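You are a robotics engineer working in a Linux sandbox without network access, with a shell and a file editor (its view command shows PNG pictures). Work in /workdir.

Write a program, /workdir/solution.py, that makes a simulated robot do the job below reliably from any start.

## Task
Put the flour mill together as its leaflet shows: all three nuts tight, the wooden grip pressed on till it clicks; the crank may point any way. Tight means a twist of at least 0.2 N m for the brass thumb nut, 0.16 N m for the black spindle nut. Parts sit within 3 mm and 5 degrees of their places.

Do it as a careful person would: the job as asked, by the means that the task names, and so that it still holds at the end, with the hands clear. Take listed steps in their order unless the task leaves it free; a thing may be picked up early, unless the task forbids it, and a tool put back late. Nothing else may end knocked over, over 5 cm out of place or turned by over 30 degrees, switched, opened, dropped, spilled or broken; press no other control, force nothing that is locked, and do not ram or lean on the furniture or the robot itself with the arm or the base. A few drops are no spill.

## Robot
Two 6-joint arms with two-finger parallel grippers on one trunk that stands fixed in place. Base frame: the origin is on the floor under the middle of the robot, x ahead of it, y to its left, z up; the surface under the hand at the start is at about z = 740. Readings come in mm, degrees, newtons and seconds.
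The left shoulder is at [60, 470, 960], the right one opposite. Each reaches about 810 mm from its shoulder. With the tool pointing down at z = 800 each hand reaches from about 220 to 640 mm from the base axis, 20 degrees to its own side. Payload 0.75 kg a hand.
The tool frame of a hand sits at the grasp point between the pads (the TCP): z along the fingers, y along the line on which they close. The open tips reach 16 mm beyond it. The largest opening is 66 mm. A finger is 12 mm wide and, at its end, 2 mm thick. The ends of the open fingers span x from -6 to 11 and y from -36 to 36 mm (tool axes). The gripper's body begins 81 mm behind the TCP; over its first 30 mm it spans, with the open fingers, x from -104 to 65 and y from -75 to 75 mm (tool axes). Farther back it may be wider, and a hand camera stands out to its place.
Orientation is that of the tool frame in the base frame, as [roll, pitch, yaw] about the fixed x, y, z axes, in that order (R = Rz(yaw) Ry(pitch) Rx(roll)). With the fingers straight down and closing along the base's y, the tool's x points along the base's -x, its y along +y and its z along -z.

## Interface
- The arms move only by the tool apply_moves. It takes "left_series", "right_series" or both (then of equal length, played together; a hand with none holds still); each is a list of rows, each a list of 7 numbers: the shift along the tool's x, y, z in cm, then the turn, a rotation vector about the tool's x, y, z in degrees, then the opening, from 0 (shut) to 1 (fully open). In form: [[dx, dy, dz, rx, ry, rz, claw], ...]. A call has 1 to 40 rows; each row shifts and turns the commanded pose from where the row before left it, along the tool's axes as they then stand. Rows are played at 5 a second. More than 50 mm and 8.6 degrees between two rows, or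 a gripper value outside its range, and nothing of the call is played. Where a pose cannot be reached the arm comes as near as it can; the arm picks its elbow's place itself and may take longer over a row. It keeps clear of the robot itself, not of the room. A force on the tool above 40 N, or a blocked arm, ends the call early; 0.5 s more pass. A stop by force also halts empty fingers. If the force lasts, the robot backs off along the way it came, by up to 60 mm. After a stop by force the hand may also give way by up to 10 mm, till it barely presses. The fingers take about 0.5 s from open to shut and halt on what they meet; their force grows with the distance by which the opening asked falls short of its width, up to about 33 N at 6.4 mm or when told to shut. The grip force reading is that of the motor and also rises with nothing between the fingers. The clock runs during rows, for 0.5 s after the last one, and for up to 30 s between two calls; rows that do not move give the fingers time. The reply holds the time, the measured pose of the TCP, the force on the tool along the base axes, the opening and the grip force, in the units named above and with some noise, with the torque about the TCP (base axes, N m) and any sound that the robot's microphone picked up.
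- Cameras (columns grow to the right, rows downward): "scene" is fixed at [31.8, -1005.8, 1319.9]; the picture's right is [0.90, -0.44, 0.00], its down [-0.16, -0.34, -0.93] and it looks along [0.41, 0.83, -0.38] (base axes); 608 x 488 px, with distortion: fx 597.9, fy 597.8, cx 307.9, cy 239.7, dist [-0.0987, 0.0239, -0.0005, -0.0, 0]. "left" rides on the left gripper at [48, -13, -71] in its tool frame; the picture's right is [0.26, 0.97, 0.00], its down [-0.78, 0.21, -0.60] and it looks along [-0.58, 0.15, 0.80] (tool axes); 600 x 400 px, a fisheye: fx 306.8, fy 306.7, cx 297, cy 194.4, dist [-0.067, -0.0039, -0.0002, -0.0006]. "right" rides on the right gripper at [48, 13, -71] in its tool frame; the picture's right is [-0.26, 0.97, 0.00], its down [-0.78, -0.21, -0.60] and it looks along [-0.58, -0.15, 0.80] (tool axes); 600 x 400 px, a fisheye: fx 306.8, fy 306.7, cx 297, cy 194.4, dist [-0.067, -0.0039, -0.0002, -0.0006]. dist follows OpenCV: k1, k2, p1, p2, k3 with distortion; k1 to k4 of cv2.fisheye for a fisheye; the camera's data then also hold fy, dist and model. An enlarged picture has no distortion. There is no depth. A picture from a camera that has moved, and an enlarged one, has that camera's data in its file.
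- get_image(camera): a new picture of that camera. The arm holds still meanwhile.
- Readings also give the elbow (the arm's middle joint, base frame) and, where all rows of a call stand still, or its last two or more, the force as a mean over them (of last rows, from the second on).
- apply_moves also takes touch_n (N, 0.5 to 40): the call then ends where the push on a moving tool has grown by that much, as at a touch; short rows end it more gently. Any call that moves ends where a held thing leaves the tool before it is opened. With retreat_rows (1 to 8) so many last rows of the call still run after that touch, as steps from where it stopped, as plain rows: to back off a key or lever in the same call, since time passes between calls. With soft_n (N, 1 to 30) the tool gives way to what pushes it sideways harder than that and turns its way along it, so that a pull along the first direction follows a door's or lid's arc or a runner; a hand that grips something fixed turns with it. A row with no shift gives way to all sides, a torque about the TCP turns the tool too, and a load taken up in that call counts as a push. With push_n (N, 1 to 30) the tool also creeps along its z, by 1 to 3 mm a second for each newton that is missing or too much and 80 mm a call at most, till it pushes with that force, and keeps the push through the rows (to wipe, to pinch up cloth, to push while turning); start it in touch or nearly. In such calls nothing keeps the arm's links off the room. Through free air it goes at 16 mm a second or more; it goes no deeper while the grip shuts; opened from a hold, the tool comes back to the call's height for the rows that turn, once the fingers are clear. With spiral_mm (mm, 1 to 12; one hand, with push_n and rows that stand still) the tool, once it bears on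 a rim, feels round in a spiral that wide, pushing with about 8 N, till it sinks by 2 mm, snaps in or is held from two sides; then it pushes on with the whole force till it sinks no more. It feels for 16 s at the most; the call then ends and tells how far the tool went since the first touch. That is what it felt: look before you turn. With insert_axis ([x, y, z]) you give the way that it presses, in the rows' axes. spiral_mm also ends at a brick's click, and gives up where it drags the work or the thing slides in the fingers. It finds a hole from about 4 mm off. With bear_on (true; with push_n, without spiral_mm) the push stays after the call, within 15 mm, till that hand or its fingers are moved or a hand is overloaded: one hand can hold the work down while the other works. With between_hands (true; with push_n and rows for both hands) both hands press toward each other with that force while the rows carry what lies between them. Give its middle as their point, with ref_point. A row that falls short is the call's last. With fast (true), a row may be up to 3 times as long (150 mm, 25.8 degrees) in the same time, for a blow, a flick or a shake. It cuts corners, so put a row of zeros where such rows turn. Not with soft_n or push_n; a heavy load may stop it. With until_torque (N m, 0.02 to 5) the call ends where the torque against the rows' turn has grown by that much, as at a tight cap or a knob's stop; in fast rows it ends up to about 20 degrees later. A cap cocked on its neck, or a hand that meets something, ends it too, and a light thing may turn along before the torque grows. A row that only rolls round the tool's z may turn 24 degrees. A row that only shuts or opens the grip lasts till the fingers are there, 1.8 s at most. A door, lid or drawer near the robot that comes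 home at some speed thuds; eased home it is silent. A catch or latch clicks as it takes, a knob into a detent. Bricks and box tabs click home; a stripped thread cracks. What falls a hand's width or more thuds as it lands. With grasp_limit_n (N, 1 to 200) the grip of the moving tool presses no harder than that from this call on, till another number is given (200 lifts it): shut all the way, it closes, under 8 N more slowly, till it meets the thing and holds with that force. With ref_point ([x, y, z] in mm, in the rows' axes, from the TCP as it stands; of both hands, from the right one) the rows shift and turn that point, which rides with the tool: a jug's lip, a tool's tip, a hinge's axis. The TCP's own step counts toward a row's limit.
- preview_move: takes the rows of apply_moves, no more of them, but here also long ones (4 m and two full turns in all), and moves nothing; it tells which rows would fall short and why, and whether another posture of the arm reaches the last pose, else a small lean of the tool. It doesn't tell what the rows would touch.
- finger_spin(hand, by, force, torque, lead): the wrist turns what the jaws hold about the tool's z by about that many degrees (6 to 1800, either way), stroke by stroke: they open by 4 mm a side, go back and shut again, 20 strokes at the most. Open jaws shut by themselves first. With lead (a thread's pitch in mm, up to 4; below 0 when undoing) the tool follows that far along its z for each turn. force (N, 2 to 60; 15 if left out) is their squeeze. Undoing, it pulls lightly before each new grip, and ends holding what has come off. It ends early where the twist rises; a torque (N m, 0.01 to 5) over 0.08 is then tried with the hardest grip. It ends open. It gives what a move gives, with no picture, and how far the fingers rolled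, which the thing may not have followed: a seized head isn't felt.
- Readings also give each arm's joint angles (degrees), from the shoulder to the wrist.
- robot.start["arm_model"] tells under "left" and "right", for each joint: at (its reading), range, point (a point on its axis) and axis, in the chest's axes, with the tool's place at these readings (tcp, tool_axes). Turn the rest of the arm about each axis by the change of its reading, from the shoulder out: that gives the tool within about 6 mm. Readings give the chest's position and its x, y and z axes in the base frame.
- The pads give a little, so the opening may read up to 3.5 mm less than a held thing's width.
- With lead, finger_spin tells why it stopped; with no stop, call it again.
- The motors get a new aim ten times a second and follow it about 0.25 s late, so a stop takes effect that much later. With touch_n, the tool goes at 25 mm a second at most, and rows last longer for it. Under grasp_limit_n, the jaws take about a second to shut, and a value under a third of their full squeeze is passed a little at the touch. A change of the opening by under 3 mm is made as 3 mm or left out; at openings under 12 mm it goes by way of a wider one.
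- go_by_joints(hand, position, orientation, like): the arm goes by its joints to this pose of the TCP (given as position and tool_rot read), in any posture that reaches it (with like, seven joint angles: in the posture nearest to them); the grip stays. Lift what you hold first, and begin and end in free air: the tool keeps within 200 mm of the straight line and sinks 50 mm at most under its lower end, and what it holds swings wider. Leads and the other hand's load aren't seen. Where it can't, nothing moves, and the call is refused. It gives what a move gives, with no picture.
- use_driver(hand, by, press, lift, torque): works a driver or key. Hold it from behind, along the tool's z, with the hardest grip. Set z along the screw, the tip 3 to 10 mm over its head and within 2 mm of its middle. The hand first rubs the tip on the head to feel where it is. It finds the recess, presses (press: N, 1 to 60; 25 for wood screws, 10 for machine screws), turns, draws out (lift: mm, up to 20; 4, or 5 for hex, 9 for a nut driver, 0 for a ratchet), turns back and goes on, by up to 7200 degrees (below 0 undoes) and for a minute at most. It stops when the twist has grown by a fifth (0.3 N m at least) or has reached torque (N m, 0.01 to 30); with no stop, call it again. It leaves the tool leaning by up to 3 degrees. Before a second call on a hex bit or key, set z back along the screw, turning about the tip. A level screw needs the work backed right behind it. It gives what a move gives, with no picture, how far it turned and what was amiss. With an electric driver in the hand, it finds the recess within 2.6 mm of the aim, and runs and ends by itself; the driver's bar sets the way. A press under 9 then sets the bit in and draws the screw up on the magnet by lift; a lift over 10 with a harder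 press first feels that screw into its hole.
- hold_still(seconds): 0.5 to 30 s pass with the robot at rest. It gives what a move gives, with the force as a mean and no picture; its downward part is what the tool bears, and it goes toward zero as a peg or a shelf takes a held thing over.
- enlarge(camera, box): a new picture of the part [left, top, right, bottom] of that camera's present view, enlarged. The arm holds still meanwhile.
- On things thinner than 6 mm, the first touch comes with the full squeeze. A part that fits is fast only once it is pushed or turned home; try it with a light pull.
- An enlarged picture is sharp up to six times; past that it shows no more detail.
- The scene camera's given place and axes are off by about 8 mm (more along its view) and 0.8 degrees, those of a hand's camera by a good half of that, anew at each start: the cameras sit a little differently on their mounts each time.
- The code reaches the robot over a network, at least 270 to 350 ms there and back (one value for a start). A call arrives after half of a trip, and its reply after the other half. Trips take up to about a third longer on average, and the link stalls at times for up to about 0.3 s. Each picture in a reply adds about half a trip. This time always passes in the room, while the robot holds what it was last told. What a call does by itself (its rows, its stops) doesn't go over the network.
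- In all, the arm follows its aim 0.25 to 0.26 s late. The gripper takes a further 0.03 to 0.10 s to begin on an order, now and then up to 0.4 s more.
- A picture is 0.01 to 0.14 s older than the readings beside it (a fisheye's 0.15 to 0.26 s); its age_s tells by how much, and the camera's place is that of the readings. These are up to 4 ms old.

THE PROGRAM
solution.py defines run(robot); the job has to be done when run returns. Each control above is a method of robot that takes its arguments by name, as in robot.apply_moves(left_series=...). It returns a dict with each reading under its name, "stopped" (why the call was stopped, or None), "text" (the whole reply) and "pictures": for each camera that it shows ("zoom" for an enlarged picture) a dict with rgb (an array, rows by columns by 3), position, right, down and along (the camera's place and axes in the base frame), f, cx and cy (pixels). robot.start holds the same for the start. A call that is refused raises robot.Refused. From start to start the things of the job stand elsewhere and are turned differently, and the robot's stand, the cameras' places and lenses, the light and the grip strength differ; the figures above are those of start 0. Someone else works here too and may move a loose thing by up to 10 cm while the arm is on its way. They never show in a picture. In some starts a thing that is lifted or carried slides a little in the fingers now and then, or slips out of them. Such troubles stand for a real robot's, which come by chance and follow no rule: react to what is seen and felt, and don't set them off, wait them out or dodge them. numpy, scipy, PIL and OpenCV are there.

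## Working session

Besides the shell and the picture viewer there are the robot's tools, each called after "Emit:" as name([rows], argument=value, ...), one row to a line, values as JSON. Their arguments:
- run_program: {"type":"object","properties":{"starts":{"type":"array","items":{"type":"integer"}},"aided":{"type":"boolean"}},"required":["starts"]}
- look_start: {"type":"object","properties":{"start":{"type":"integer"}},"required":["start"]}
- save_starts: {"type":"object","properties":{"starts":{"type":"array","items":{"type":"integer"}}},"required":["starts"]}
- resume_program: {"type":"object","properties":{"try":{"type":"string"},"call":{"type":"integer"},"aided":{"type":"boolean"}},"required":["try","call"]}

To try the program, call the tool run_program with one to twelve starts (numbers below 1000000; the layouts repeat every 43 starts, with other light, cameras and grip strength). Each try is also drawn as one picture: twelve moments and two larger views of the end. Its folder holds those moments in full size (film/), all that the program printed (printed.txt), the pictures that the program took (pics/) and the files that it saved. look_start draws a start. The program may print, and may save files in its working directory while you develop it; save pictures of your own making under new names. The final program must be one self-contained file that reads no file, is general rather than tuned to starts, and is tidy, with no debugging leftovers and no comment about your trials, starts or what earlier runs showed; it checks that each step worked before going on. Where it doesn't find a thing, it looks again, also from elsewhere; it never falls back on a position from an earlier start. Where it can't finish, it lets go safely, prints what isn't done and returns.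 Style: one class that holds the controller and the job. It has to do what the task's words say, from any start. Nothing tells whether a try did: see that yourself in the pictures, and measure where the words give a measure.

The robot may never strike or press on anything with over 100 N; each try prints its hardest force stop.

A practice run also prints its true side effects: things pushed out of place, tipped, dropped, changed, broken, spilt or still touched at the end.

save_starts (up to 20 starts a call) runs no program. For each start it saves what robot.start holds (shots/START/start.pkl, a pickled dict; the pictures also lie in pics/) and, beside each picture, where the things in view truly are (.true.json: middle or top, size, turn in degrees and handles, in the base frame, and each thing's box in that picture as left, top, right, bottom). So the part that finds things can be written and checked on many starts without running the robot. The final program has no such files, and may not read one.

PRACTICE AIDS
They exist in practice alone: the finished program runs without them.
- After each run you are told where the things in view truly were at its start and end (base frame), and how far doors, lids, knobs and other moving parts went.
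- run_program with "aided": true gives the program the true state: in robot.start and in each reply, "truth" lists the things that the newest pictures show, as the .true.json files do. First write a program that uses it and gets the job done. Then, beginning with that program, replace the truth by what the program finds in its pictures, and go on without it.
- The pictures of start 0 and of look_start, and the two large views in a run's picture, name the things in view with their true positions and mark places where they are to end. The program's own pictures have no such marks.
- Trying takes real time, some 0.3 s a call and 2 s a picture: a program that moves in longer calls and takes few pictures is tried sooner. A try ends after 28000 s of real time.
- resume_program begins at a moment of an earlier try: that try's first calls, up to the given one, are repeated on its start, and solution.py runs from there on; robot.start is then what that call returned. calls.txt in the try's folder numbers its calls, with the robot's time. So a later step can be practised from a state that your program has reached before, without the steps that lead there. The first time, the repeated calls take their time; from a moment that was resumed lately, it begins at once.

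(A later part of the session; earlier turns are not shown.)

```bash
cd /workdir && cat src/f_4_parts.py src/f_6_job.py src/x_exp.py src/z_dev.py; cat dev/brief.sh
```

```text
    # ------------------------------------------------------------ picking

    def mounted(self):
        return [name for name in self.parts() if self.items[name].parent in PARTS]

    def check_hold(self, hand):
        arm = self.arms[hand]
        if arm.held and (arm.width < max(PARTS[arm.held].width - 6, 0.3) or "left the tool" in str(self.reply["stopped"])):
            raise Setback(f"the {arm.held} slipped out")

    def grasp(self, name):
        """Closes a hand on a part; gives that hand."""
        part, (cost, hand, grasp) = PARTS[name], self.plan_pick(name)
        if cost > 400:
            raise Setback(f"the {name} cannot be taken where it is")
        arm = self.arms[hand]

        def above(lift):
            return flat(0, 0, lift) @ self.pose(name) @ grasp

        clear = self.bones(name)[:, 2].max() - carry(above(0), 16 * Z)[2] + 10
        arm.opening = 66
        self.travel(hand, above(clear + 50), self.post(other(hand)))
        for lift in (clear, 0):
            self.loosen(name, [1, 1, 0.3, 0, 0, bool(part.period)])
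            if not self.look(hand, name)[0] and name not in self.mounted():
                self.items[name].lost = True
                raise Setback(f"the {name} is not where it was")
            if not lift:
                self.squeeze(**{hand: part.width + (7 if name in self.mounted() else 20)})
            self.move({hand: [above(lift)]}, 12)
        for _ in range(2):
            if norm(gap(self.pose(hand), above(0))[:3]) > 1.5:
                self.move({hand: [above(0)]})
        self.squeeze(**{hand: 0})
        if not max(part.width - 5, 0.3) < arm.width < part.width + 5:
            raise Setback(f"the fingers missed the {name}")
        held = inv(self.pose(hand)) @ self.pose(name)
        held[1, 3] = inv(grasp)[1, 3]
        arm.held, arm.taken = name, Record(pose=self.pose(name), hold=held, on_mill=name in self.mounted())
        self.enter(name, hand, held, [1, 0.7, 1, 1.5, 2, 2])
        return hand

    def lift(self, name, hand):
        """Lifts a grasped part off the table, or draws it off the mill, and sees how it sits in the fingers."""
        part, taken, shift = PARTS[name], self.arms[hand].taken, 25 * Z
        if taken.on_mill:
            way = self.pose("body")[:3, :3] @ part.way
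            shift = way * (part.gates[0] + 16 - gap(taken.pose, self.seat(name, 0))[:3] @ way)
        self.move({hand: [flat(*shift) @ self.pose(hand)]}, 12)
        self.check_hold(hand)
        if not self.look(hand, name)[0]:
            raise Setback(f"the {name} does not show in the fingers")
        self.check_slide(name, hand)

    def check_slide(self, name, hand):
        slid = gap(inv(self.items[name].pose), inv(self.arms[hand].taken.hold))
        if norm(slid[:3]) > 8 or norm(slid[3:5]) > 22:
            raise Setback(f"the {name} slid in the fingers")

    def open_up(self, hand, top):
        """Lets the arm's strain go, opens the fingers and lifts them over a height."""
        self.move({hand: [self.pose(hand)]})
        self.squeeze(**{hand: self.arms[hand].width + 7})
        self.arms[hand].held = None
        self.move({hand: [flat(0, 0, max(top - carry(self.pose(hand), 16 * Z)[2], 0) + 20) @ self.pose(hand)]}, 15)
        self.squeeze(**{hand: 66})

    def set_down(self, hand):
        """Puts a held part back where it stood on the table."""
        arm, name = self.arms[hand], self.arms[hand].held
        place = self.places[name]
        goal = place @ inv(self.items[name].pose)
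        if lean(goal) < 120:
            goal = place @ inv(arm.taken.hold)
        if norm(gap(self.pose(hand), goal)[:2]) > 15:
            self.travel(hand, flat(0, 0, 25) @ goal)
        self.move({hand: [flat(0, 0, -1.5) @ goal]}, 8, contact=True)
        self.check_hold(hand)
        self.enter(name, None, place, [3, 3, 1.5, 0.05, 0.05, 5 * bool(PARTS[name].period)])
        self.open_up(hand, self.bones(name)[:, 2].max())

    def free_hands(self):
        """Leaves both hands open and empty after a setback."""
        for hand, arm in self.arms.items():
            try:
                self.check_hold(hand)
                if arm.held:
                    self.set_down(hand)
            except Setback:
                self.enter(arm.held, None, self.pose(arm.held), [0] * 6)
                self.items[arm.held].lost, arm.held = True, None
            if arm.opening < 66:
                self.open_up(hand, carry(self.pose(hand), 16 * Z)[2] + 20)

    # ------------------------------------------------------------ placing

    def sight(self, name, hand, gate):
        """Measures a held part against the mill, with its own hand's camera and with the other one from the side."""
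        self.loosen("body", [0.3, 0.3, 0.05, 0.01, 0.01, 0.15])
        self.loosen(name, [0.1, 0.1, 0.1, 0.2, 0.3, 0.1])
        rest = [key for key in self.mounted() if key != "drawer"]
        own = self.look(hand, name, "body", also=rest)[0]
        side = self.look(other(hand), name, also=["body", *rest], spots=[self.seat(name, 0, gate)[:3, 3] - 30 * Z])[0]
        if not own and not side:
            raise Setback(f"the {name} does not show in the fingers")
        self.check_slide(name, hand)

    def miss(self, name, yaw, out):
        """How far a part's leading end is from a place on its way to the seat: along that way, and across it."""
        part = PARTS[name]
        way, nose = self.pose("body")[:3, :3] @ part.way, -part.way * (BONES[part.kind] @ -part.way).max()
        off = carry(self.pose(name), nose) - carry(self.seat(name, yaw, out), nose)
        return off @ way, norm(np.cross(off, way))

    def lead(self, name, yaw, out, pace=8, contact=False):
        """Leads a held part to that far out of its seat; tells how far out it then is."""
        hand = self.items[name].parent
        self.move({hand: [self.seat(name, yaw, out) @ inv(self.items[name].pose)]}, pace, rest=2, contact=contact)
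        self.check_hold(hand)
        return out + self.miss(name, yaw, out)[0]

    def line_up(self, name, hand, yaw, gate):
        """Brings a held part just short of a gate, in line with its seat."""
        if self.miss(name, yaw, gate)[0] < 9 or self.miss(name, yaw, gate)[0] > 22:
            self.lead(name, yaw, gate + 11)
        self.sight(name, hand, gate)
        self.lead(name, yaw, gate + 4)
        self.sight(name, hand, gate)
        for _ in range(5):
            self.lead(name, yaw, gate + 2)
            if self.miss(name, yaw, gate + 2)[1] < 0.6:
                break
        say("   miss", np.round(self.miss(name, yaw, gate + 2), 2), gap(self.pose(name), self.seat(name, yaw, gate + 2)).round(2))

    def place(self, name, hand):
        """Takes a held part to its seat and lets go; gives how far out of its seat it may be at most."""
        part = PARTS[name]
        yaw, drop = self.plan_place(name, hand, inv(self.items[name].pose))[1]
        self.travel(hand, self.seat(name, yaw, part.gates[0] + 16) @ inv(self.items[name].pose))
        for gate in [gate for gate in part.gates if gate > drop]:
            for _ in range(5):
                self.line_up(name, hand, yaw, gate)
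                if part.pitch or name == "grip":
                    self.checkpoint("over " + name); raise Setback("stop")
                if self.lead(name, yaw, max(gate - 8, -2), 4, True) < max(gate - 3.5, 2):
                    break
            else:
                raise Setback(f"the {name} does not go on")
        for _ in range(4):
            out = self.lead(name, yaw, drop or -2, 8, True)
            say("   out", out)
            if drop or out < 0.8:
                break
        top, seat = self.bones(name)[:, 2].max(), flat(*part.seat, yaw)
        self.enter(name, part.on, seat, [0.5, 0.5, 0.7, 0.4, 0.4, 3 * bool(part.period)])
        self.open_up(hand, top)
        return max(out, 0) + 2

    def inspect(self, name, most):
        """How far out of its seat, up to the most given, both hands' cameras show a part; None if they don't show it."""
        part, item, outs = PARTS[name], self.items[name], np.arange(0, most + 2, 2.5)
        self.loosen("body", [0.5, 0.5, 0.05, 0.01, 0.01, 0.3])
        seated, views = item.pose, []
        for hand in HANDS:
            ends = [self.bones(name) + out * self.pose(part.on)[:3, :3] @ part.way for out in (0, most)]
            views.append(self.shoot(hand, np.vstack([*ends, carry(self.pose("body"), level(oblong(-40, 40, -64, 64), 56))])))
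            self.match(views[-1], "body")
        scores = []
        for out in outs:
            item.pose = nudge(seated, np.r_[out * part.way, 0, 0, 0])
            fits = [self.fit(view, name)[0] for view in views]
            fits = [fit for fit in fits if fit and fit.count]
            scores.append(np.average([merit(fit) for fit in fits], weights=[fit.count ** 0.5 for fit in fits]) if fits else 0)
        say("   inspect", name, np.round(scores, 2))
        item.pose = nudge(seated, np.r_[outs[np.argmax(scores)] * part.way, 0, 0, 0])
        if max(scores) < part.least:
            return None
        for view in views:
            self.match(view, name, part.least)
        say("   seat", name, (item.pose[:3, 3] - part.seat).round(2), "lean %.1f yaw %.1f" % (lean(item.pose), heading(item.pose)))
        return (item.pose[:3, 3] - part.seat) @ part.way

    # ------------------------------------------------------------ the job

    def mount(self, name):
        """Puts one part on the mill, trying anew after each setback."""
        for _ in range(6):
            try:
                if self.missing([name]):
                    self.find(name)
                hand = self.grasp(name)
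                if not self.arms[hand].taken.on_mill:
                    self.places[name] = self.arms[hand].taken.pose
                self.lift(name, hand)
                out = self.inspect(name, self.place(name, hand))
                if out is None:
                    self.enter(name, None, self.pose(name), [0] * 6)
                    self.items[name].lost = True
                elif out < 2.5:
                    return
            except Setback as setback:
                if str(setback) == "stop": raise
                say(f"note {setback}")
                self.free_hands()
        raise Setback(f"the {name} could not be put in its place")
def experiment(s):
    if not s.resumed:
        if "truth" in s.robot.start: from_truth(s)
        s.move({h: [s.station(h, np.array((550, g * 40)))] for h, g in zip(HANDS, (1, -1))})
        for h in HANDS:
            v = s.shoot(h, carry(s.pose(h), [(0, -50, 16), (0, 50, 16), (0, 0, -20)])); s.match(v, h + " fingers")
        s.find_mill()
        if "truth" not in s.robot.start: s.survey()
        s.fetch_mill(DOCK); s.tell("body"); s.checkpoint("body")
    for n in list(PARTS)[1:]:
        if n in s.mounted(): continue
        s.mount(n); s.tell(n, "body")
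        if n == "drawer": s.fetch_mill(BENCH); s.tell(n, "body")
        s.checkpoint(n)


# ================================================================ DEV ONLY
import pickle, time, os, traceback
np.set_printoptions(precision=2, suppress=True, linewidth=220)
LOG = open("log.txt", "w")
def say(*a):
    print(*a, file=LOG); LOG.flush()


NAMES={'red mill body':'body','flour drawer':'drawer','grey millstone':'grey stone','brass bush':'bush','drive shaft':'shaft','beige millstone':'beige stone','wooden stone casing':'casing','copper hopper':'hopper','black pillar':'pillar','red bridge bar':'bridge','mill crank':'crank','brass thumb nut':'thumb nut','black spindle nut':'spindle nut','wooden crank grip':'grip'}


class Tap:
    def __init__(s, robot):
        s.robot, s.start, s.Refused, s.calls = robot, robot.start, robot.Refused, []
        s.true, s.offset = {}, 0; s.keep("start", {}, robot.start)
    def keep(s, name, kw, r):
        d = {k: v for k, v in r.items() if k != "pictures"}
        d["pictures"] = {c: {k: v for k, v in p.items() if k != "rgb"} for c, p in r.get("pictures", {}).items()}
        s.calls.append((name, kw, d))
    def __getattr__(s, name):
        def call(**kw):
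            r = getattr(s.robot, name)(**kw); s.keep(name, kw, r)
            notes = [l for l in r["text"].split("\n") if l and not l.startswith(("left_", "right_", "t:", "chest", "truth")) and "joints allow" not in l and "stops so far" not in l]
            for t in r.get("truth", []):
                if t["name"] in NAMES: s.true.setdefault(NAMES[t["name"]], [])
            for n in {NAMES.get(t["name"]) for t in r.get("truth", [])} - {None}: s.true[n] = [t for t in r["truth"] if NAMES.get(t["name"]) == n]
            if name not in ("get_image", "enlarge") and (notes or r["stopped"]): say("   #%d" % (len(s.calls) - 1), name, r["stopped"], " | ".join(notes)[:400])
            return r
        return call


class Dev(MillAssembler):
    def __init__(s, robot):
        s.views, s.fits, s.number = [], [], 0
        super().__init__(robot)
    def shoot(s, camera, *a, **k):
        v = super().shoot(camera, *a, **k); s.number += 1; v.number = s.number
        v.canvas = v.rgb.astype("u1").copy(); v.call = len(s.robot.calls) - 1
        s.views.append(v); s.flush(3)
        return v
    def flush(s, keep):
        while len(s.views) > keep:
            v = s.views.pop(0); cv2.imwrite("v%03d.jpg" % v.number, v.canvas[..., ::-1], [cv2.IMWRITE_JPEG_QUALITY, 88])
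    def match(s, view, name, *a, **k):
        before = inv(s.pose(view.camera)) @ s.pose(name); t = time.process_time()
        global align
        real, got = align, []
        def spy(*args):
            got.append((args, real(*args))); return got[-1][1]
        align = spy
        try: score = super().match(view, name, *a, **k)
        finally: align = real
        args, fit = got[-1] if got[-1][1] and got[-1][1].score == score else got[0]
        if fit:
            after = inv(s.pose(view.camera)) @ s.pose(name); took = not np.allclose(after, before); R = s.pose(view.camera)[:3, :3]; g = gap(fit.pose, before)
            say("   v%03d %-5s %-13s %s %.2f n%4d u%.1f" % (view.number, view.camera[:5], name, ("ok " if args is got[0][0] else "JLT") if took else "REJ", fit.score, fit.count, norm(fit.unknowns)), np.r_[R @ g[:3], R @ g[3:]].round(1), "%.1fs" % (time.process_time() - t))
            P, T = visible(view, args[1], fit.pose, args[3], 5)
            for u, v in project(view, carry(fit.pose, P)).round().astype(int): view.canvas[v:v + 2, u] = (0, 255, 0) if took else (255, 0, 255)
            s.fits.append(dict(view=view.number, camera=view.camera, name=name, before=before, pose=fit.pose, cov=args[4], score=fit.score, took=took,
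                               world={n: inv(s.pose(view.camera)) @ s.pose(n) for n in [*s.parts(), *HANDS]}, widths={h: a.width for h, a in s.arms.items()}, cam=s.pose(view.camera)))
        else: say("   v%03d %-5s %-13s hidden" % (view.number, view.camera[:5], name))
        return score
    def play(s, paths, *a, **k):
        ok = super().play(paths, *a, **k)
        for h, p in paths.items():
            e = gap(s.pose(h), p[-1])
            say("   #%d %-5s to" % (len(s.robot.calls) - 1, h), p[-1][:3, 3].round(0), "err", e.round(1), "F", np.round(s.reply[h + "_wrist_force"]), "w", s.reply[h + "_width"], *(["strain", s.arms[h].strain.round(1)] if k.get("contact") else []))
        return ok
    def squeeze(s, **k):
        super().squeeze(**k); say("   #%d squeeze" % (len(s.robot.calls) - 1), k, [(s.reply[h + "_width"], s.reply[h + "_finger_force"]) for h in k])
    def plan_pick(s, name):
        t = time.process_time(); c, h, g = r = super().plan_pick(name); T = s.pose(name) @ g
        say("   plan", name, h, "cost %.1f tilt %.0f swing %.0f" % (c, 180 - lean(T), wrap(facing(T) - outward(s.arms[h], T))), "place %.1f %s" % (lambda c, t: (c, np.array(t)))(*s.plan_place(name, h, g)), "%.1fs" % (time.process_time() - t))
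        return r
    def tell(s, *names):
        for n in names:
            T = s.pose(n); B = s.bones(n); c = (B.min(0) + B.max(0)) / 2
            say("   est", n, c.round(1), "z %.1f..%.1f yaw %.1f lean %.1f" % (B[:, 2].min(), B[:, 2].max(), heading(T) - 90, lean(T)), "true", [(t["centre"], t["foot_top_z"], t["yaw"]) for t in s.robot.true.get(PARTS[n].kind, [])])
    def checkpoint(s, tag):
        pickle.dump({k: v for k, v in s.__dict__.items() if k not in ("robot", "views", "fits", "number")} | {"start": s.robot.start}, open("state_%s.pkl" % tag.replace(" ", ""), "wb"))
        say("checkpoint", tag, "call", len(s.robot.calls) - 1 + s.robot.offset)
    def close(s):
        s.flush(0); pickle.dump((s.robot.calls, s.fits), open("tap.pkl", "wb"))
        for h, a in s.arms.items(): say(h, "flaws", a.flaws, "mount", gap(s.items[h + " camera"].pose, a.mount))
        say("cpu", time.process_time())


def traced(name):
    inner = getattr(MillAssembler, name)
    def outer(s, *a, **k):
        say("> %s #%d t%.0f" % (name, len(s.robot.calls) - 1, s.reply["t"]), *[x for x in a if isinstance(x, (str, int, float))])
        try: return inner(s, *a, **k)
        except Setback as e:
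            say("! Setback in", name, e); raise
    setattr(Dev, name, outer)
for _n in ("survey", "search", "find_mill", "fetch_mill", "drag", "grasp", "set_down", "place", "find", "tighten", "press", "verify", "thread", "screw", "assemble", "release", "inspect"):
    if hasattr(MillAssembler, _n): traced(_n)


def from_truth(s):
    for t in s.robot.start["truth"]:
        if t["name"] in NAMES:
            n = NAMES[t["name"]]; T = flat(*t["centre"][:2], t["foot_top_z"][0], t["yaw"] + 90)
            if n in ("pillar", "thumb nut"): n += " 2" if n + " 1" in s.items else " 1"
            s.enter(n, None, T @ flat(2, 38, 0) if n == "crank" else T, [2, 2, 1, .05, .05, 1.5 * bool(PARTS[n].period)])


def run(robot):
    tap = Tap(robot)
    if "arm_model" in robot.start and robot.start["t"] < 0.01: job = Dev(tap); job.resumed = None
    else:
        file, call = open("/workdir/resume.txt").read().split(); state = pickle.load(open(file, "rb"))
        job = Dev.__new__(Dev); tap.start, tap.offset = state.pop("start"), int(call); job.__dict__.update(state, robot=tap, views=[], fits=[], number=0, resumed=file.split("state_")[1][:-4])
    try: experiment(job)
    except Exception: say(traceback.format_exc()); print(traceback.format_exc()[-600:])
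    finally: job.close()
#!/bin/bash
grep "^>\|^!\|plan \|inspect \|seat \|miss \|  out \|checkpoint\|Error\|apply_moves\|finger_spin\|JLT\|note " /workdir/runs/$1*/log.txt | grep -v "^> inspect" | cut -c1-${2:-130}
```

```bash
cd /workdir && awk '/checkpoint pillar 2/{f=1} f' runs/026_start2/log.txt | head -75 | cut -c1-200
```

```text
checkpoint pillar 2 call 337
> grasp #337 t645 bridge
   plan bridge right cost 22.2 tilt 15 swing 67 place 8.8 [0 8] 0.3s
   #338 right to [ 620. -231.  841.] err [-4.7  0.1 -3.7  0.1  0.4 -0.1] F [4. 2. 4.] w 65.8
   #338 left  to [179. 163. 978.] err [-0.9  1.2  3.6 -0.9 -0.3  0.2] F [ 2. -5. -1.] w 66.0
   v114 right bridge        ok  0.95 n 530 u1.8 [-0.9 -0.4  1.9 -0.1 -0.1 -0.4] 0.3s
   #340 right to [ 619. -232.  793.] err [-2.3  1.8 -3.8 -0.3  0.7  0.5] F [-9. -3.  2.] w 65.8
   v115 right bridge        ok  0.93 n 503 u1.0 [ 0.1 -0.5 -0.3 -0.  -0.1 -0. ] 0.3s
   #342 squeeze {'right': 50} [(49.7, 0.0)]
   #343 right to [ 619. -232.  775.] err [ 0.4  2.7  2.   0.1 -0.1  0. ] F [5. 2. 2.] w 49.7
   #344 right to [ 619. -232.  775.] err [-0.7  0.3  0.2 -0.   0.2  0. ] F [-8. -3.  1.] w 49.7
   #345 squeeze {'right': 0} [(29.5, 32.9)]
   #346 right to [ 619. -232.  801.] err [-0.3 -1.8 -4.2 -0.4  0.2  0. ] F [16.  6. -6.] w 29.5
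   v116 right bridge        ok  0.88 n 465 u1.0 [-0.3  0.9  0.2 -0.1  0.   0.1] 0.3s
> place #347 t663 bridge right
   #348 right to [305.  -2. 951.] err [-1.3 -0.7  5.7  0.2 -0.5  0.4] F [-0. -2. -1.] w 29.5
   v117 right bridge        ok  0.88 n 467 u0.8 [ 0.1 -0.   0.   0.1  0.1  0. ] 0.1s
   v117 right body          ok  0.79 n  92 u1.9 [ 0.7 -1.4 -0.3 -0.1 -0.1 -0.1] 0.1s
   v117 right grey stone    hidden
   v117 right bush          hidden
   v117 right shaft         hidden
   v117 right beige stone   hidden
   v117 right casing        hidden
   v117 right hopper        ok  0.86 n 352 u2.8 [-1.   0.5 -0.4 -0.1 -0.1  0.1] 0.1s
   v117 right pillar 1      hidden
   v117 right pillar 2      hidden
   v118 left  bridge        ok  0.89 n 402 u3.0 [-0.5  0.1 -0.  -0.2 -0.3 -0.1] 0.2s
   v118 left  body          JLT 0.61 n  95 u0.8 [ 1.8 -2.9 -0.3 -0.   0.   0.4] 0.3s
   v118 left  grey stone    hidden
   v118 left  bush          hidden
   v118 left  shaft         REJ 0.49 n 236 u1.8 [-0.2  0.2 -0.1 -0.   0.  -0. ] 0.1s
   v118 left  beige stone   hidden
   v118 left  casing        hidden
   v118 left  hopper        ok  0.83 n 343 u5.1 [-0.8  1.  -0.   0.2  0.1 -0.1] 0.1s
   v118 left  pillar 1      hidden
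   v118 left  pillar 2      ok  0.57 n  47 u2.6 [-0.1  0.1 -0.2 -0.  -0.  -0. ] 0.0s
   #351 right to [306.  -4. 938.] err [ 0.4  0.7  0.  -0.3 -0.  -0.4] F [-0. -1.  0.] w 29.5
   v119 right bridge        ok  0.90 n 463 u0.6 [ 0.  -0.   0.   0.1  0.1  0. ] 0.2s
   v119 right body          ok  0.93 n  61 u1.7 [ 0.3  0.9 -0.   0.  -0.  -0.1] 0.1s
   v119 right grey stone    hidden
   v119 right bush          hidden
   v119 right shaft         hidden
   v119 right beige stone   hidden
   v119 right casing        hidden
   v119 right hopper        ok  0.88 n 426 u5.4 [-1.4  1.4  0.4 -0.2  0.1 -0.2] 0.2s
   v119 right pillar 1      hidden
   v119 right pillar 2      hidden
   v120 left  bridge        ok  0.87 n 413 u2.7 [-0.1  0.4 -0.  -0.2 -0.1  0. ] 0.2s
   v120 left  body          REJ 0.48 n  97 u2.7 [-0.2 -0.3  0.1 -0.  -0.   0.1] 0.4s
   v120 left  grey stone    hidden
   v120 left  bush          hidden
   v120 left  shaft         ok  0.66 n 176 u3.5 [-0.5  0.  -0.2 -0.   0.  -0. ] 0.1s
   v120 left  beige stone   hidden
   v120 left  casing        hidden
   v120 left  hopper        ok  0.86 n 421 u3.1 [-0.1  0.2  0.2 -0.1 -0.1  0. ] 0.1s
   v120 left  pillar 1      hidden
   v120 left  pillar 2      ok  0.55 n  49 u1.5 [ 0.  -0.1  0.1  0.   0.  -0. ] 0.0s
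   #354 right to [305.  -2. 937.] err [-0.4 -0.  -2.2  0.2  0.3 -0.3] F [2. 3. 0.] w 29.5
   miss [-2.16  0.51] [-0.51  0.02 -2.16  0.19  0.32 -0.27]
   #355 right to [305.  -2. 927.] err [0.8 0.9 3.  0.2 0.  0.2] F [1. 1. 1.] w 29.5 strain [ 0.1 -0.1  0.8 -0.1 -0.6  0.1]
   v121 right bridge        ok  0.89 n 457 u0.6 [-0.   0.   0.   0.1  0.1  0. ] 0.2s
   v121 right body          ok  0.84 n  95 u1.6 [-0.4 -0.   0.4 -0.   0.   0.1] 0.1s
   v121 right grey stone    hidden
   v121 right bush          hidden
   v121 right shaft         hidden
   v121 right beige stone   hidden
   v121 right casing        hidden
   v121 right hopper        ok  0.90 n 462 u4.0 [ 0.5 -0.2 -0.2 -0.1 -0.2 -0. ] 0.1s
   v121 right pillar 1      hidden
   v121 right pillar 2      hidden
   v122 left  bridge        ok  0.85 n 406 u2.2 [-0.1  0.   0.1 -0.2 -0.1 -0. ] 0.2s
   v122 left  body          ok  0.65 n 141 u2.1 [ 0.   0.3 -0.1  0.  -0.   0.1] 0.4s
   v122 left  grey stone    hidden
   v122 left  bush          hidden
   v122 left  shaft         ok  0.87 n 115 u0.9 [ 0.  -0.  -0.1 -0.   0.   0. ] 0.1s
```

```bash
cd /workdir && awk '/checkpoint beige/{f=1} f' runs/026_start1/log.txt | head -70 | cut -c1-200; grep -h "checkpoint" runs/026_start*/log.txt | tr '\n' ';'
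```

```text
checkpoint beige stone call 208
> grasp #208 t401 casing
   plan casing left cost 41.6 tilt 50 swing -22 place 22.3 [260  16] 3.2s
   #209 left  to [574. 236. 862.] err [ 1.7 -1.1  1.8 -0.1 -0.   0. ] F [-1.  1.  2.] w 66.0
   #209 right to [ 180. -166.  979.] err [ 0.8 -1.4 -1.2 -0.5  0.1 -0.3] F [ 3.  6. -0.] w 65.6
   v070 left  casing        ok  0.76 n 482 u0.6 [-0.8  0.8  0.3 -0.   0.1  0. ] 0.2s
   #211 left  to [573. 236. 813.] err [ 0.2 -0.9  0.5 -0.1 -0.2 -0.5] F [-0. -0.  3.] w 66.0
   v071 left  casing        ok  0.83 n 608 u2.9 [-0.1 -0.   0.5  0.4  0.2  0.1] 0.2s
   #213 squeeze {'left': 31} [(30.9, 0.2)]
   #214 left  to [573. 236. 794.] err [-0.7 -0.3 -0.6  0.3  0.   0.2] F [-6.  1.  3.] w 30.9
   #215 squeeze {'left': 0} [(11.9, 33.1)]
   #216 left  to [574. 234. 820.] err [-0.8  0.8 -3.7  0.4  0.2 -0.1] F [ 7. -2. -7.] w 11.9
   v072 left  casing        ok  0.83 n 539 u3.2 [-2.   1.9  1.3 -1.8 -0.2  1.1] 0.3s
> place #217 t425 casing left
   #218 left  to [299.  29. 989.] err [-1.3 -2.3  1.5  0.   0.3  0.2] F [-0.  8. -2.] w 11.9
   v073 left  casing        ok  0.82 n 359 u2.8 [ 0.3  0.1 -0.2  0.1 -0.2  0.3] 0.1s
   v073 left  body          ok  0.83 n 275 u1.1 [ 0.1  0.7  0.3 -0.  -0.1  0. ] 0.1s
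   v073 left  grey stone    ok  0.84 n  67 u0.7 [-0.1  0.   0.2  0.   0.1  0. ] 0.0s
   v073 left  bush          hidden
   v073 left  shaft         ok  0.67 n 147 u2.0 [-0.1 -0.1 -0.1  0.  -0.1  0.1] 0.1s
   v073 left  beige stone   ok  0.68 n 178 u0.8 [-0.   0.1  0.  -0.   0.   0.1] 0.1s
   v074 right casing        ok  0.90 n 559 u2.9 [-0.3 -0.6  0.2  0.1 -0.3  0. ] 0.2s
   v074 right body          JLT 0.68 n  49 u2.1 [0.9 1.  1.1 0.  0.  1.7] 0.2s
   v074 right grey stone    hidden
   v074 right bush          hidden
   v074 right shaft         REJ 0.49 n 195 u2.1 [-0.6 -0.7  0.1  0.   0.  -0.5] 0.1s
   v074 right beige stone   hidden
   #221 left  to [299.  30. 978.] err [ 1.2  2.4 -0.1 -0.1  0.2 -0.2] F [-0. -2.  3.] w 11.9
   v075 left  casing        ok  0.83 n 358 u1.2 [ 0.1  0.  -0.1 -0.   0.  -0. ] 0.1s
   v075 left  body          JLT 0.85 n 302 u1.6 [-0.9 -0.7 -1.  -0.   0.  -1.8] 0.5s
   v075 left  grey stone    ok  0.85 n  67 u0.5 [ 0.1  0.  -0.  -0.  -0.  -0. ] 0.1s
   v075 left  bush          hidden
   v075 left  shaft         ok  0.66 n 109 u2.1 [-0.2 -0.1  0.1  0.   0.   0. ] 0.1s
   v075 left  beige stone   ok  0.67 n 181 u1.1 [-0.1  0.   0.  -0.  -0.   0.1] 0.1s
   v076 right casing        ok  0.90 n 572 u2.5 [-0.1 -0.1 -0.7  0.1 -0.1  0. ] 0.2s
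   v076 right body          REJ 0.51 n  26 u2.4 [ 0.2  0.1  0.1  0.   0.  -0.1] 0.2s
   v076 right grey stone    hidden
   v076 right bush          hidden
   v076 right shaft         ok  0.68 n 205 u1.5 [ 0.2 -0.   0.1 -0.  -0.  -0.1] 0.1s
   v076 right beige stone   hidden
   #224 left  to [299.  30. 975.] err [1.1 0.2 1.  0.  0.1 0.5] F [ 1. -2.  1.] w 11.9
   #225 left  to [299.  30. 975.] err [ 0.3  0.1 -1.5  0.2 -0.2  0. ] F [  2. -10.  -1.] w 11.9
   miss [-1.54  0.56] [ 0.51  0.24 -1.54  0.16 -0.25  0.02]
   #226 left  to [299.  30. 965.] err [ 0.1 -0.1 -0.5  0.3 -0.2 -0.1] F [-0.  0.  2.] w 11.9 strain [-0.1 -0.2  0.   0.  -0.1  0.1]
   #227 left  to [299.  29. 887.] err [ 0.2  0.5  1.5 -0.2 -0.2 -0.1] F [ 0. -2.  2.] w 11.9 strain [-0.1  0.1 -0.2  0.3  0.  -0.1]
   out 49.647105259256485
   #228 left  to [299.  30. 889.] err [ 0.   0.2 -0.4  0.1  0.  -0. ] F [-1. -0.  2.] w 11.9
   #229 squeeze {'left': 18.9} [(18.7, 0.1)]
   #230 left  to [299.  31. 918.] err [ 0.6 -0.7 -2.   0.2 -0.   0. ] F [ 1. -1. -4.] w 18.7
   #231 squeeze {'left': 66} [(63.2, 0.1)]
> inspect #231 t455 casing 51.647105259256485
   v077 left  body          REJ 0.41 n 257 u4.0 [ 0.1 -1.3  0.8  0.2 -0.1 -0.7] 0.2s
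   v078 right body          ok  0.54 n1077 u3.8 [ 2.3 -0.2  0.2 -0.  -0.1 -0. ] 0.4s
   inspect casing [0.36 0.42 0.38 0.22 0.16 0.11 0.06 0.07 0.04 0.04 0.01 0.02 0.06 0.09 0.08 0.1  0.1  0.09 0.08 0.1  0.1  0.07]
> find #233 t455 casing
> search #233 t455
   #234 right to [ 178. -142.  990.] err [ 1.6  1.1 -4.9 -0.5  0.  -0.4] F [-2. -6. -3.] w 65.6
   #234 left  to [183. 160. 979.] err [-0.5 -2.8  2.7 -0.9 -0.5 -1.8] F [ 2. -6. -0.] w 65.6
   v079 right body          ok  0.80 n 859 u1.3 [-1.1 -0.3 -0.4 -0.1  0.1  0.1] 0.3s
> search #236 t468 340
   #237 left  to [196. 172. 942.] err [ 0.2  0.2 -4.5  0.5  0.1 -0.4] F [-2.  5. -2.] w 65.6
   #237 right to [ 181. -166.  979.] err [ 1.  -0.2  5.2  0.5 -0.2  0.1] F [3. 6. 0.] w 65.6
   v081 left  body          ok  0.75 n 732 u2.4 [-1.5 -1.4 -0.4 -0.  -0.  -0. ] 0.6s
   #241 right to [ 195. -178.  942.] err [-1.6 -0.8 -4.8 -0.5 -0.   0.2] F [-2. -6. -2.] w 65.6
   #241 left  to [183. 159. 979.] err [-0.3 -0.4  4.4 -0.4 -0.   0.3] F [ 1. -6.  1.] w 65.6
   v084 right body          ok  0.79 n 741 u1.1 [-0.2 -0.7  0.1  0.   0.  -0.1] 0.2s
   #244 right to [ 147. -127.  942.] err [ 1.4 -1.3 -0.7 -0.2  0.4 -0.3] F [-2. -6. -1.] w 65.6
   #244 left  to [183. 159. 979.] err [ 0.   1.1 -3.4  0.5  0.  -0. ] F [-0.  0.  2.] w 65.6
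   v086 right body          ok  0.82 n 607 u1.0 [-0.5  0.1  0.1  0.1  0.   0. ] 0.2s
> survey #246 t483
checkpoint body call 49;checkpoint drawer call 89;checkpoint grey stone call 126;checkpoint bush call 150;checkpoint shaft call 180;checkpoint beige stone call 208;checkpoint body call 35;checkpoint drawer call 113;checkpoint grey stone call 138;checkpoint bush call 166;checkpoint shaft call 195;checkpoint beige stone call 220;checkpoint casing call 246;checkpoint hopper call 284;checkpoint pillar 1 call 310;checkpoint pillar 2 call 337;checkpoint body call 49;checkpoint drawer call 112;checkpoint grey stone call 145;checkpoint bush call 174;checkpoint shaft call 201;checkpoint beige stone call 229;checkpoint body call 35;checkpoint drawer call 76;checkpoint grey stone call 104;checkpoint bush call 133;checkpoint shaft call 164;checkpoint beige stone call 202;
```

```bash
cd /workdir && awk '/checkpoint pillar 2/{f=1} f' runs/026_start2/log.txt | sed -n '76,150p' | grep -v hidden | cut -c1-200; python3 dev/mont.py /tmp/m.png 3 0.8 runs/026_start2/v11[6-9].jpg runs/026_start2/v12[0-8].jpg 2>&1 | tail -1; cat dev/mont.py
```

```text
   v122 left  casing        ok  0.62 n  16 u0.6 [-0.   0.1  0.   0.   0.  -0. ] 0.0s
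   v122 left  hopper        ok  0.85 n 549 u1.7 [ 0.   0.   0.1 -0.  -0.  -0. ] 0.1s
   v122 left  pillar 1      ok  0.70 n  29 u1.9 [-0.1 -0.1 -0.   0.  -0.   0. ] 0.0s
   v122 left  pillar 2      ok  0.58 n  52 u1.3 [ 0.  -0.   0.1  0.   0.  -0. ] 0.0s
   #358 right to [304.  -2. 918.] err [ 0.2  0.8  2.6 -0.1  0.2  0.4] F [-0. -0.  1.] w 29.5
   v123 right bridge        ok  0.90 n 445 u0.4 [-0.   0.  -0.   0.1  0.1  0. ] 0.2s
   v123 right body          JLT 0.87 n 207 u1.3 [-0.5  0.5  0.4  0.1 -0.   1.5] 0.3s
   v123 right shaft         REJ 0.27 n  73 u1.2 [-0.  -0.1 -0.1  0.  -0.   0. ] 0.1s
   v123 right hopper        ok  0.90 n 479 u5.4 [ 0.5 -0.5 -0.3 -0.  -0.1  0.1] 0.2s
   v124 left  bridge        ok  0.83 n 392 u1.8 [ 0.1 -0.1  0.1 -0.  -0.2 -0. ] 0.2s
   v124 left  body          REJ 0.42 n 126 u1.4 [-0.1  0.2  0.1  0.   0.   0. ] 0.4s
   v124 left  shaft         ok  0.52 n 163 u1.3 [ 0.  -0.  -0.1 -0.   0.   0. ] 0.1s
   v124 left  casing        ok  0.80 n  36 u0.8 [ 0.1 -0.1  0.   0.  -0.   0. ] 0.0s
   v124 left  hopper        ok  0.85 n 545 u2.7 [-0.   0.1 -0.1 -0.  -0.   0. ] 0.1s
   v124 left  pillar 1      REJ 0.33 n  78 u3.2 [ 0.2  0.4 -0.  -0.   0.  -0.3] 0.1s
   v124 left  pillar 2      REJ 0.36 n  45 u1.6 [-0.1 -0.2 -0.   0.  -0.  -0.2] 0.0s
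   #361 right to [304.  -2. 916.] err [-0.6  0.9 -0.1 -0.1  0.1 -0.1] F [-1. -2.  0.] w 29.5
   #362 right to [304.  -2. 916.] err [-0.3  0.5 -0.9 -0.2 -0.   0.3] F [ 2.  3. -2.] w 29.5
   miss [-0.88  0.51] [-0.31  0.4  -0.88 -0.16 -0.04  0.25]
   #363 right to [304.  -2. 906.] err [-0.3  1.2  1.9  0.4 -0.3  0. ] F [ 0. -1.  5.] w 29.5 strain [-0.1  0.  -0.1  0.   0.3  0. ]
   #364 right to [304.  -2. 902.] err [-0.2  1.1  5.9  0.8 -0.1  0.1] F [ 2.  4. 10.] w 29.5 strain [-0.1  0.7 -0.1 -0.3  0.3  0.2]
   out 13.93829392944025
   #365 right to [304.  -1. 908.] err [ 0.   0.1 -0.  -0.  -0.   0. ] F [1. 1. 5.] w 29.5
   #366 squeeze {'right': 36.5} [(36.5, 0.0)]
   #367 right to [304.  -1. 935.] err [-1.  -2.  -1.8 -0.4  0.1  0.1] F [ 1.  1. -4.] w 36.5
   #368 squeeze {'right': 66} [(66.0, 0.1)]
> inspect #368 t700 bridge 15.93829392944025
   v125 left  body          ok  0.76 n 824 u5.2 [-0.1 -0.3 -0.4  0.   0.  -1.6] 0.3s
   v126 right body          ok  0.84 n 206 u1.2 [-0.2 -0.1  0.3 -0.1  0.  -0.1] 0.2s
   inspect bridge [0.3  0.36 0.45 0.48 0.49 0.49 0.49 0.44]
> find #370 t700 bridge
> search #370 t700
   #371 right to [ 176. -142.  990.] err [-0.4  1.6  4.9  0.3  0.3  0.5] F [3. 8. 0.] w 66.0
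   #371 left  to [179. 162. 978.] err [-0.  -0.1 -1.  -0.1 -0.1 -0. ] F [-2.  4.  0.] w 66.0
   v127 right body          ok  0.67 n 601 u2.1 [-1.2  1.1 -0.7  0.1  0.2  0. ] 0.6s
> search #374 t708 340
   #375 left  to [192. 175. 942.] err [ 0.2 -2.1  0.2  0.   0.1 -0.5] F [-2.  5. -2.] w 66.0
   #375 right to [ 179. -166.  978.] err [-0.2  0.1  1.9  0.4  0.1 -0.2] F [3. 5. 1.] w 66.0
   v130 left  body          ok  0.74 n 599 u1.8 [ 0.2  0.3 -1.3  0.2  0.  -0. ] 0.6s
   #378 right to [ 192. -178.  942.] err [-0.9  0.  -4.6 -0.4  0.2  0. ] F [-2. -6. -2.] w 66.0
   #378 left  to [179. 162. 978.] err [-0.8  0.1  4.6 -0.2  0.3  0.3] F [ 2. -6.  2.] w 66.0
   v132 right body          ok  0.69 n 491 u1.6 [ 0.7  0.4 -0.6  0.   0.1 -0.1] 0.5s
   #382 right to [ 145. -128.  942.] err [-1.5  0.1 -0.9 -0.3  0.1  0.2] F [-1. -6. -1.] w 66.0
   #382 left  to [179. 162. 978.] err [-0.1  0.2 -3.3 -0.1 -0.1 -0.1] F [-0. -0.  3.] w 66.0
   v135 right body          ok  0.71 n 413 u1.1 [ 0.2 -0.  -0.5 -0.1 -0.  -0. ] 0.5s
> grasp #385 t723 bridge
   plan bridge left cost 9.5 tilt 0 swing 122 place 5.8 [0 8] 0.2s
   #386 left  to [301. 164. 824.] err [ 0.1  3.  -3.6  0.7  0.2  0.2] F [ 1. -2.  4.] w 66.0
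   #386 right to [ 179. -166.  978.] err [ 0.7 -1.2  3.8  0.7 -0.3 -0.2] F [1. 5. 1.] w 66.0
   v138 left  bridge        REJ 0.01 n 535 u1.4 [-9.3  6.3  0.2  0.   0.   0.6] 0.6s
! Setback in grasp the bridge is not where it was
note the bridge is not where it was
> find #387 t734 bridge
> search #387 t734
   #388 left  to [150. 277. 990.] err [ 0.7  0.7  3.  -0.7 -0.4  0.1] F [ 0. -1. -2.] w 66.0
   #388 right to [ 179. -166.  978.] err [ 0.3  0.1  1.6  0.4 -0.3  0.2] F [-2. -1.  0.] w 66.0
   v139 left  body          ok  0.74 n 560 u1.2 [-0.4 -0.5 -0.7  0.1  0.  -0.1] 0.6s
> search #390 t742 340
   #391 left  to [168. 309. 942.] err [-0.9  0.6 -2.1  0.5  0.3  0. ] F [-0. -0.  3.] w 66.0
   #391 right to [ 179. -166.  978.] err [ 0.1 -0.4 -0.1  0.1  0.1 -0.3] F [ 0. -3. -0.] w 66.0
   v141 left  body          ok  0.67 n 286 u0.6 [-0.  -0.1  0.  -0.  -0.  -0. ] 0.4s
   #395 left  to [188. 197. 942.] err [ 0.5 -0.6 -0.4  0.3  0.1 -0.1] F [-2.  6. -2.] w 66.0
   #395 right to [ 179. -166.  978.] err [-0.4  0.2 -0.  -0.   0.   0.2] F [-2. -2. -1.] w 66.0
   v144 left  body          ok  0.74 n 553 u1.2 [ 0.1  0.6 -0.7  0.1  0.   0. ] 0.5s
   #400 left  to [124. 273. 942.] err [ 1.1 -1.8  1.2 -0.8  0.1  0.2] F [ 2. -6. -2.] w 66.0
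import sys
from PIL import Image, ImageDraw
def mont(files, out, cols=2, scale=1.0):
    ims=[Image.open(f).convert('RGB') for f in files]
    w=int(max(i.width for i in ims)*scale); h=int(max(i.height for i in ims)*scale)
    W=Image.new('RGB',(w*cols,h*((len(ims)+cols-1)//cols)))
    for k,(i,f) in enumerate(zip(ims,files)):
        i=i.resize((int(i.width*scale),int(i.height*scale)),Image.LANCZOS)
        ImageDraw.Draw(i).text((3,3),f.split('/')[-1],fill=(0,255,0))
        W.paste(i,((k%cols)*w,(k//cols)*h))
    W.save(out)
if __name__=='__main__':
    mont(sys.argv[4:], sys.argv[1], int(sys.argv[2]), float(sys.argv[3]))
```

```bash
cd /workdir && python3 dev/mont.py /tmp/m.png 3 0.9 runs/026_start2/v11[78].jpg runs/026_start2/v12[3-6].jpg
```

```text
(no output)
```

View /tmp/m.png

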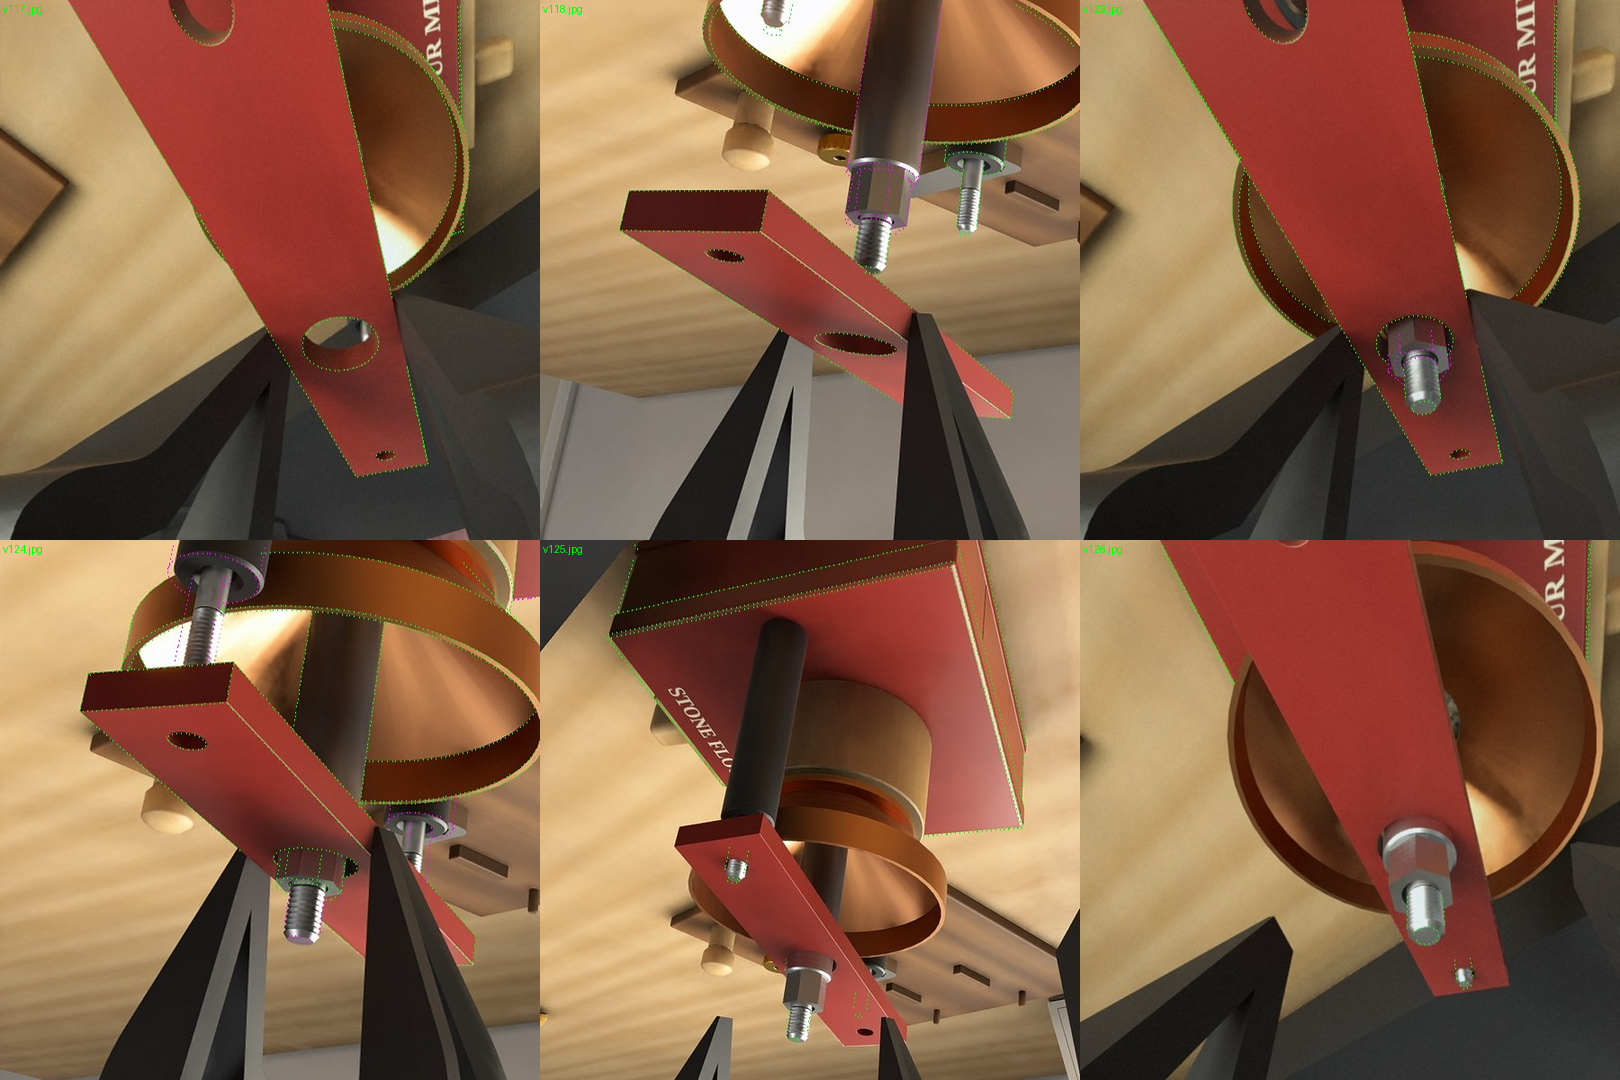

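```bash
cd /workdir && for s in 1 2 3 5; do echo == $s; awk '/checkpoint drawer/{f=1} /^> find /{if(f)exit} f' runs/026_start$s/log.txt | grep "body  *JLT\|est body" | cut -c1-150; done
```

```text
== 1
   est body [305.1  -3.2 837.6] z 744.9..930.3 yaw -30.1 lean 0.1 true [([306.0, -4.0, 835.0], [740.0, 930.0], -30.0)]
   est body [305.2  -3.4 837.4] z 744.7..930.1 yaw -30.2 lean 0.1 true [([306.0, -4.0, 835.0], [740.0, 930.0], -30.0)]
   est body [305.1  -3.5 837.4] z 744.7..930.1 yaw -30.1 lean 0.1 true [([306.0, -4.0, 835.0], [740.0, 930.0], -30.0)]
   est body [305.3  -3.5 837.4] z 744.7..930.1 yaw -30.3 lean 0.1 true [([306.0, -4.0, 835.0], [740.0, 930.0], -30.0)]
   v074 right body          JLT 0.68 n  49 u2.1 [0.9 1.  1.1 0.  0.  1.7] 0.2s
   v075 left  body          JLT 0.85 n 302 u1.6 [-0.9 -0.7 -1.  -0.   0.  -1.8] 0.5s
== 2
   est body [302.   -1.1 837. ] z 744.3..929.8 yaw -28.7 lean 0.1 true [([304.0, -2.0, 835.0], [740.0, 930.0], -28.0)]
   est body [302.1  -1.1 836.7] z 743.9..929.5 yaw -28.7 lean 0.1 true [([304.0, -2.0, 835.0], [740.0, 930.0], -28.0)]
   est body [302.4  -0.9 836.7] z 743.9..929.4 yaw -28.6 lean 0.1 true [([304.0, -2.0, 835.0], [740.0, 930.0], -28.0)]
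   est body [302.2  -1.  836.6] z 743.8..929.3 yaw -28.7 lean 0.1 true [([304.0, -2.0, 835.0], [740.0, 930.0], -28.0)]
   v078 right body          JLT 0.68 n  48 u1.4 [1.2 1.3 0.7 0.  0.  1.8] 0.2s
   est body [302.1  -1.1 837.2] z 744.5..930.0 yaw -28.8 lean 0.1 true [([304.0, -2.0, 835.0], [740.0, 930.0], -28.0)]
   est body [302.2  -1.2 837.2] z 744.5..929.9 yaw -28.6 lean 0.1 true [([304.0, -2.0, 835.0], [740.0, 930.0], -28.0)]
   est body [303.   -2.3 836.9] z 744.2..929.7 yaw -28.7 lean 0.1 true [([304.0, -2.0, 835.0], [740.0, 930.0], -28.0)]
   v109 left  body          JLT 0.75 n  79 u0.6 [ 2.1 -2.6 -0.2 -0.  -0.   0.2] 0.2s
   v110 right body          JLT 0.85 n 371 u2.8 [ 2.6 -3.2 -1.8 -0.  -0.   0.3] 0.5s
   est body [302.8  -1.3 837.1] z 744.4..929.8 yaw -28.7 lean 0.1 true [([304.0, -2.0, 835.0], [740.0, 930.0], -28.0)]
   v118 left  body          JLT 0.61 n  95 u0.8 [ 1.8 -2.9 -0.3 -0.   0.   0.4] 0.3s
   v123 right body          JLT 0.87 n 207 u1.3 [-0.5  0.5  0.4  0.1 -0.   1.5] 0.3s
== 3
   est body [299.5  -2.2 837.3] z 744.5..930.0 yaw -27.8 lean 0.1 true [([299.0, -2.0, 835.0], [740.0, 930.0], -28.0)]
   est body [299.3  -2.4 836.8] z 744.1..929.6 yaw -27.9 lean 0.1 true [([299.0, -2.0, 835.0], [740.0, 930.0], -28.0)]
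   est body [299.3  -2.  836.9] z 744.2..929.6 yaw -27.8 lean 0.1 true [([299.0, -2.0, 835.0], [740.0, 930.0], -28.0)]
   est body [299.4  -1.8 836.8] z 744.0..929.5 yaw -28.0 lean 0.1 true [([299.0, -2.0, 835.0], [740.0, 930.0], -28.0)]
   v081 left  body          JLT 0.81 n 127 u1.1 [-1.5  6.1 -0.6  0.   0.  -4.1] 0.3s
   v083 left  body          JLT 0.66 n 168 u1.5 [ 0.2 -6.5  0.6  0.  -0.   4.7] 0.3s
   v084 right body          JLT 0.70 n  26 u0.5 [-1.5 -1.8 -0.   0.   0.  -2.9] 0.2s
== 5
   est body [300.7  -2.4 837.7] z 744.9..930.4 yaw -28.3 lean 0.1 true [([301.0, -2.0, 835.0], [740.0, 930.0], -28.0)]
   est body [300.9  -2.7 837.6] z 744.9..930.4 yaw -28.3 lean 0.1 true [([301.0, -2.0, 835.0], [740.0, 930.0], -28.0)]
   est body [300.6  -2.9 837.7] z 744.9..930.5 yaw -28.2 lean 0.2 true [([301.0, -2.0, 835.0], [740.0, 930.0], -28.0)]
   v057 right body          JLT 0.74 n  36 u0.5 [-1.7 -2.1  0.1  0.   0.  -2.2] 0.1s
   est body [301.1  -2.6 837.4] z 744.6..930.2 yaw -28.3 lean 0.2 true [([301.0, -2.0, 835.0], [740.0, 930.0], -28.0)]
   v070 right body          JLT 0.68 n  40 u1.1 [ 3.9  5.3  0.   0.  -0.   6.3] 0.1s
   v071 left  body          JLT 0.76 n 147 u1.1 [-4.2 -4.7 -0.1 -0.   0.  -6.6] 0.3s
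```

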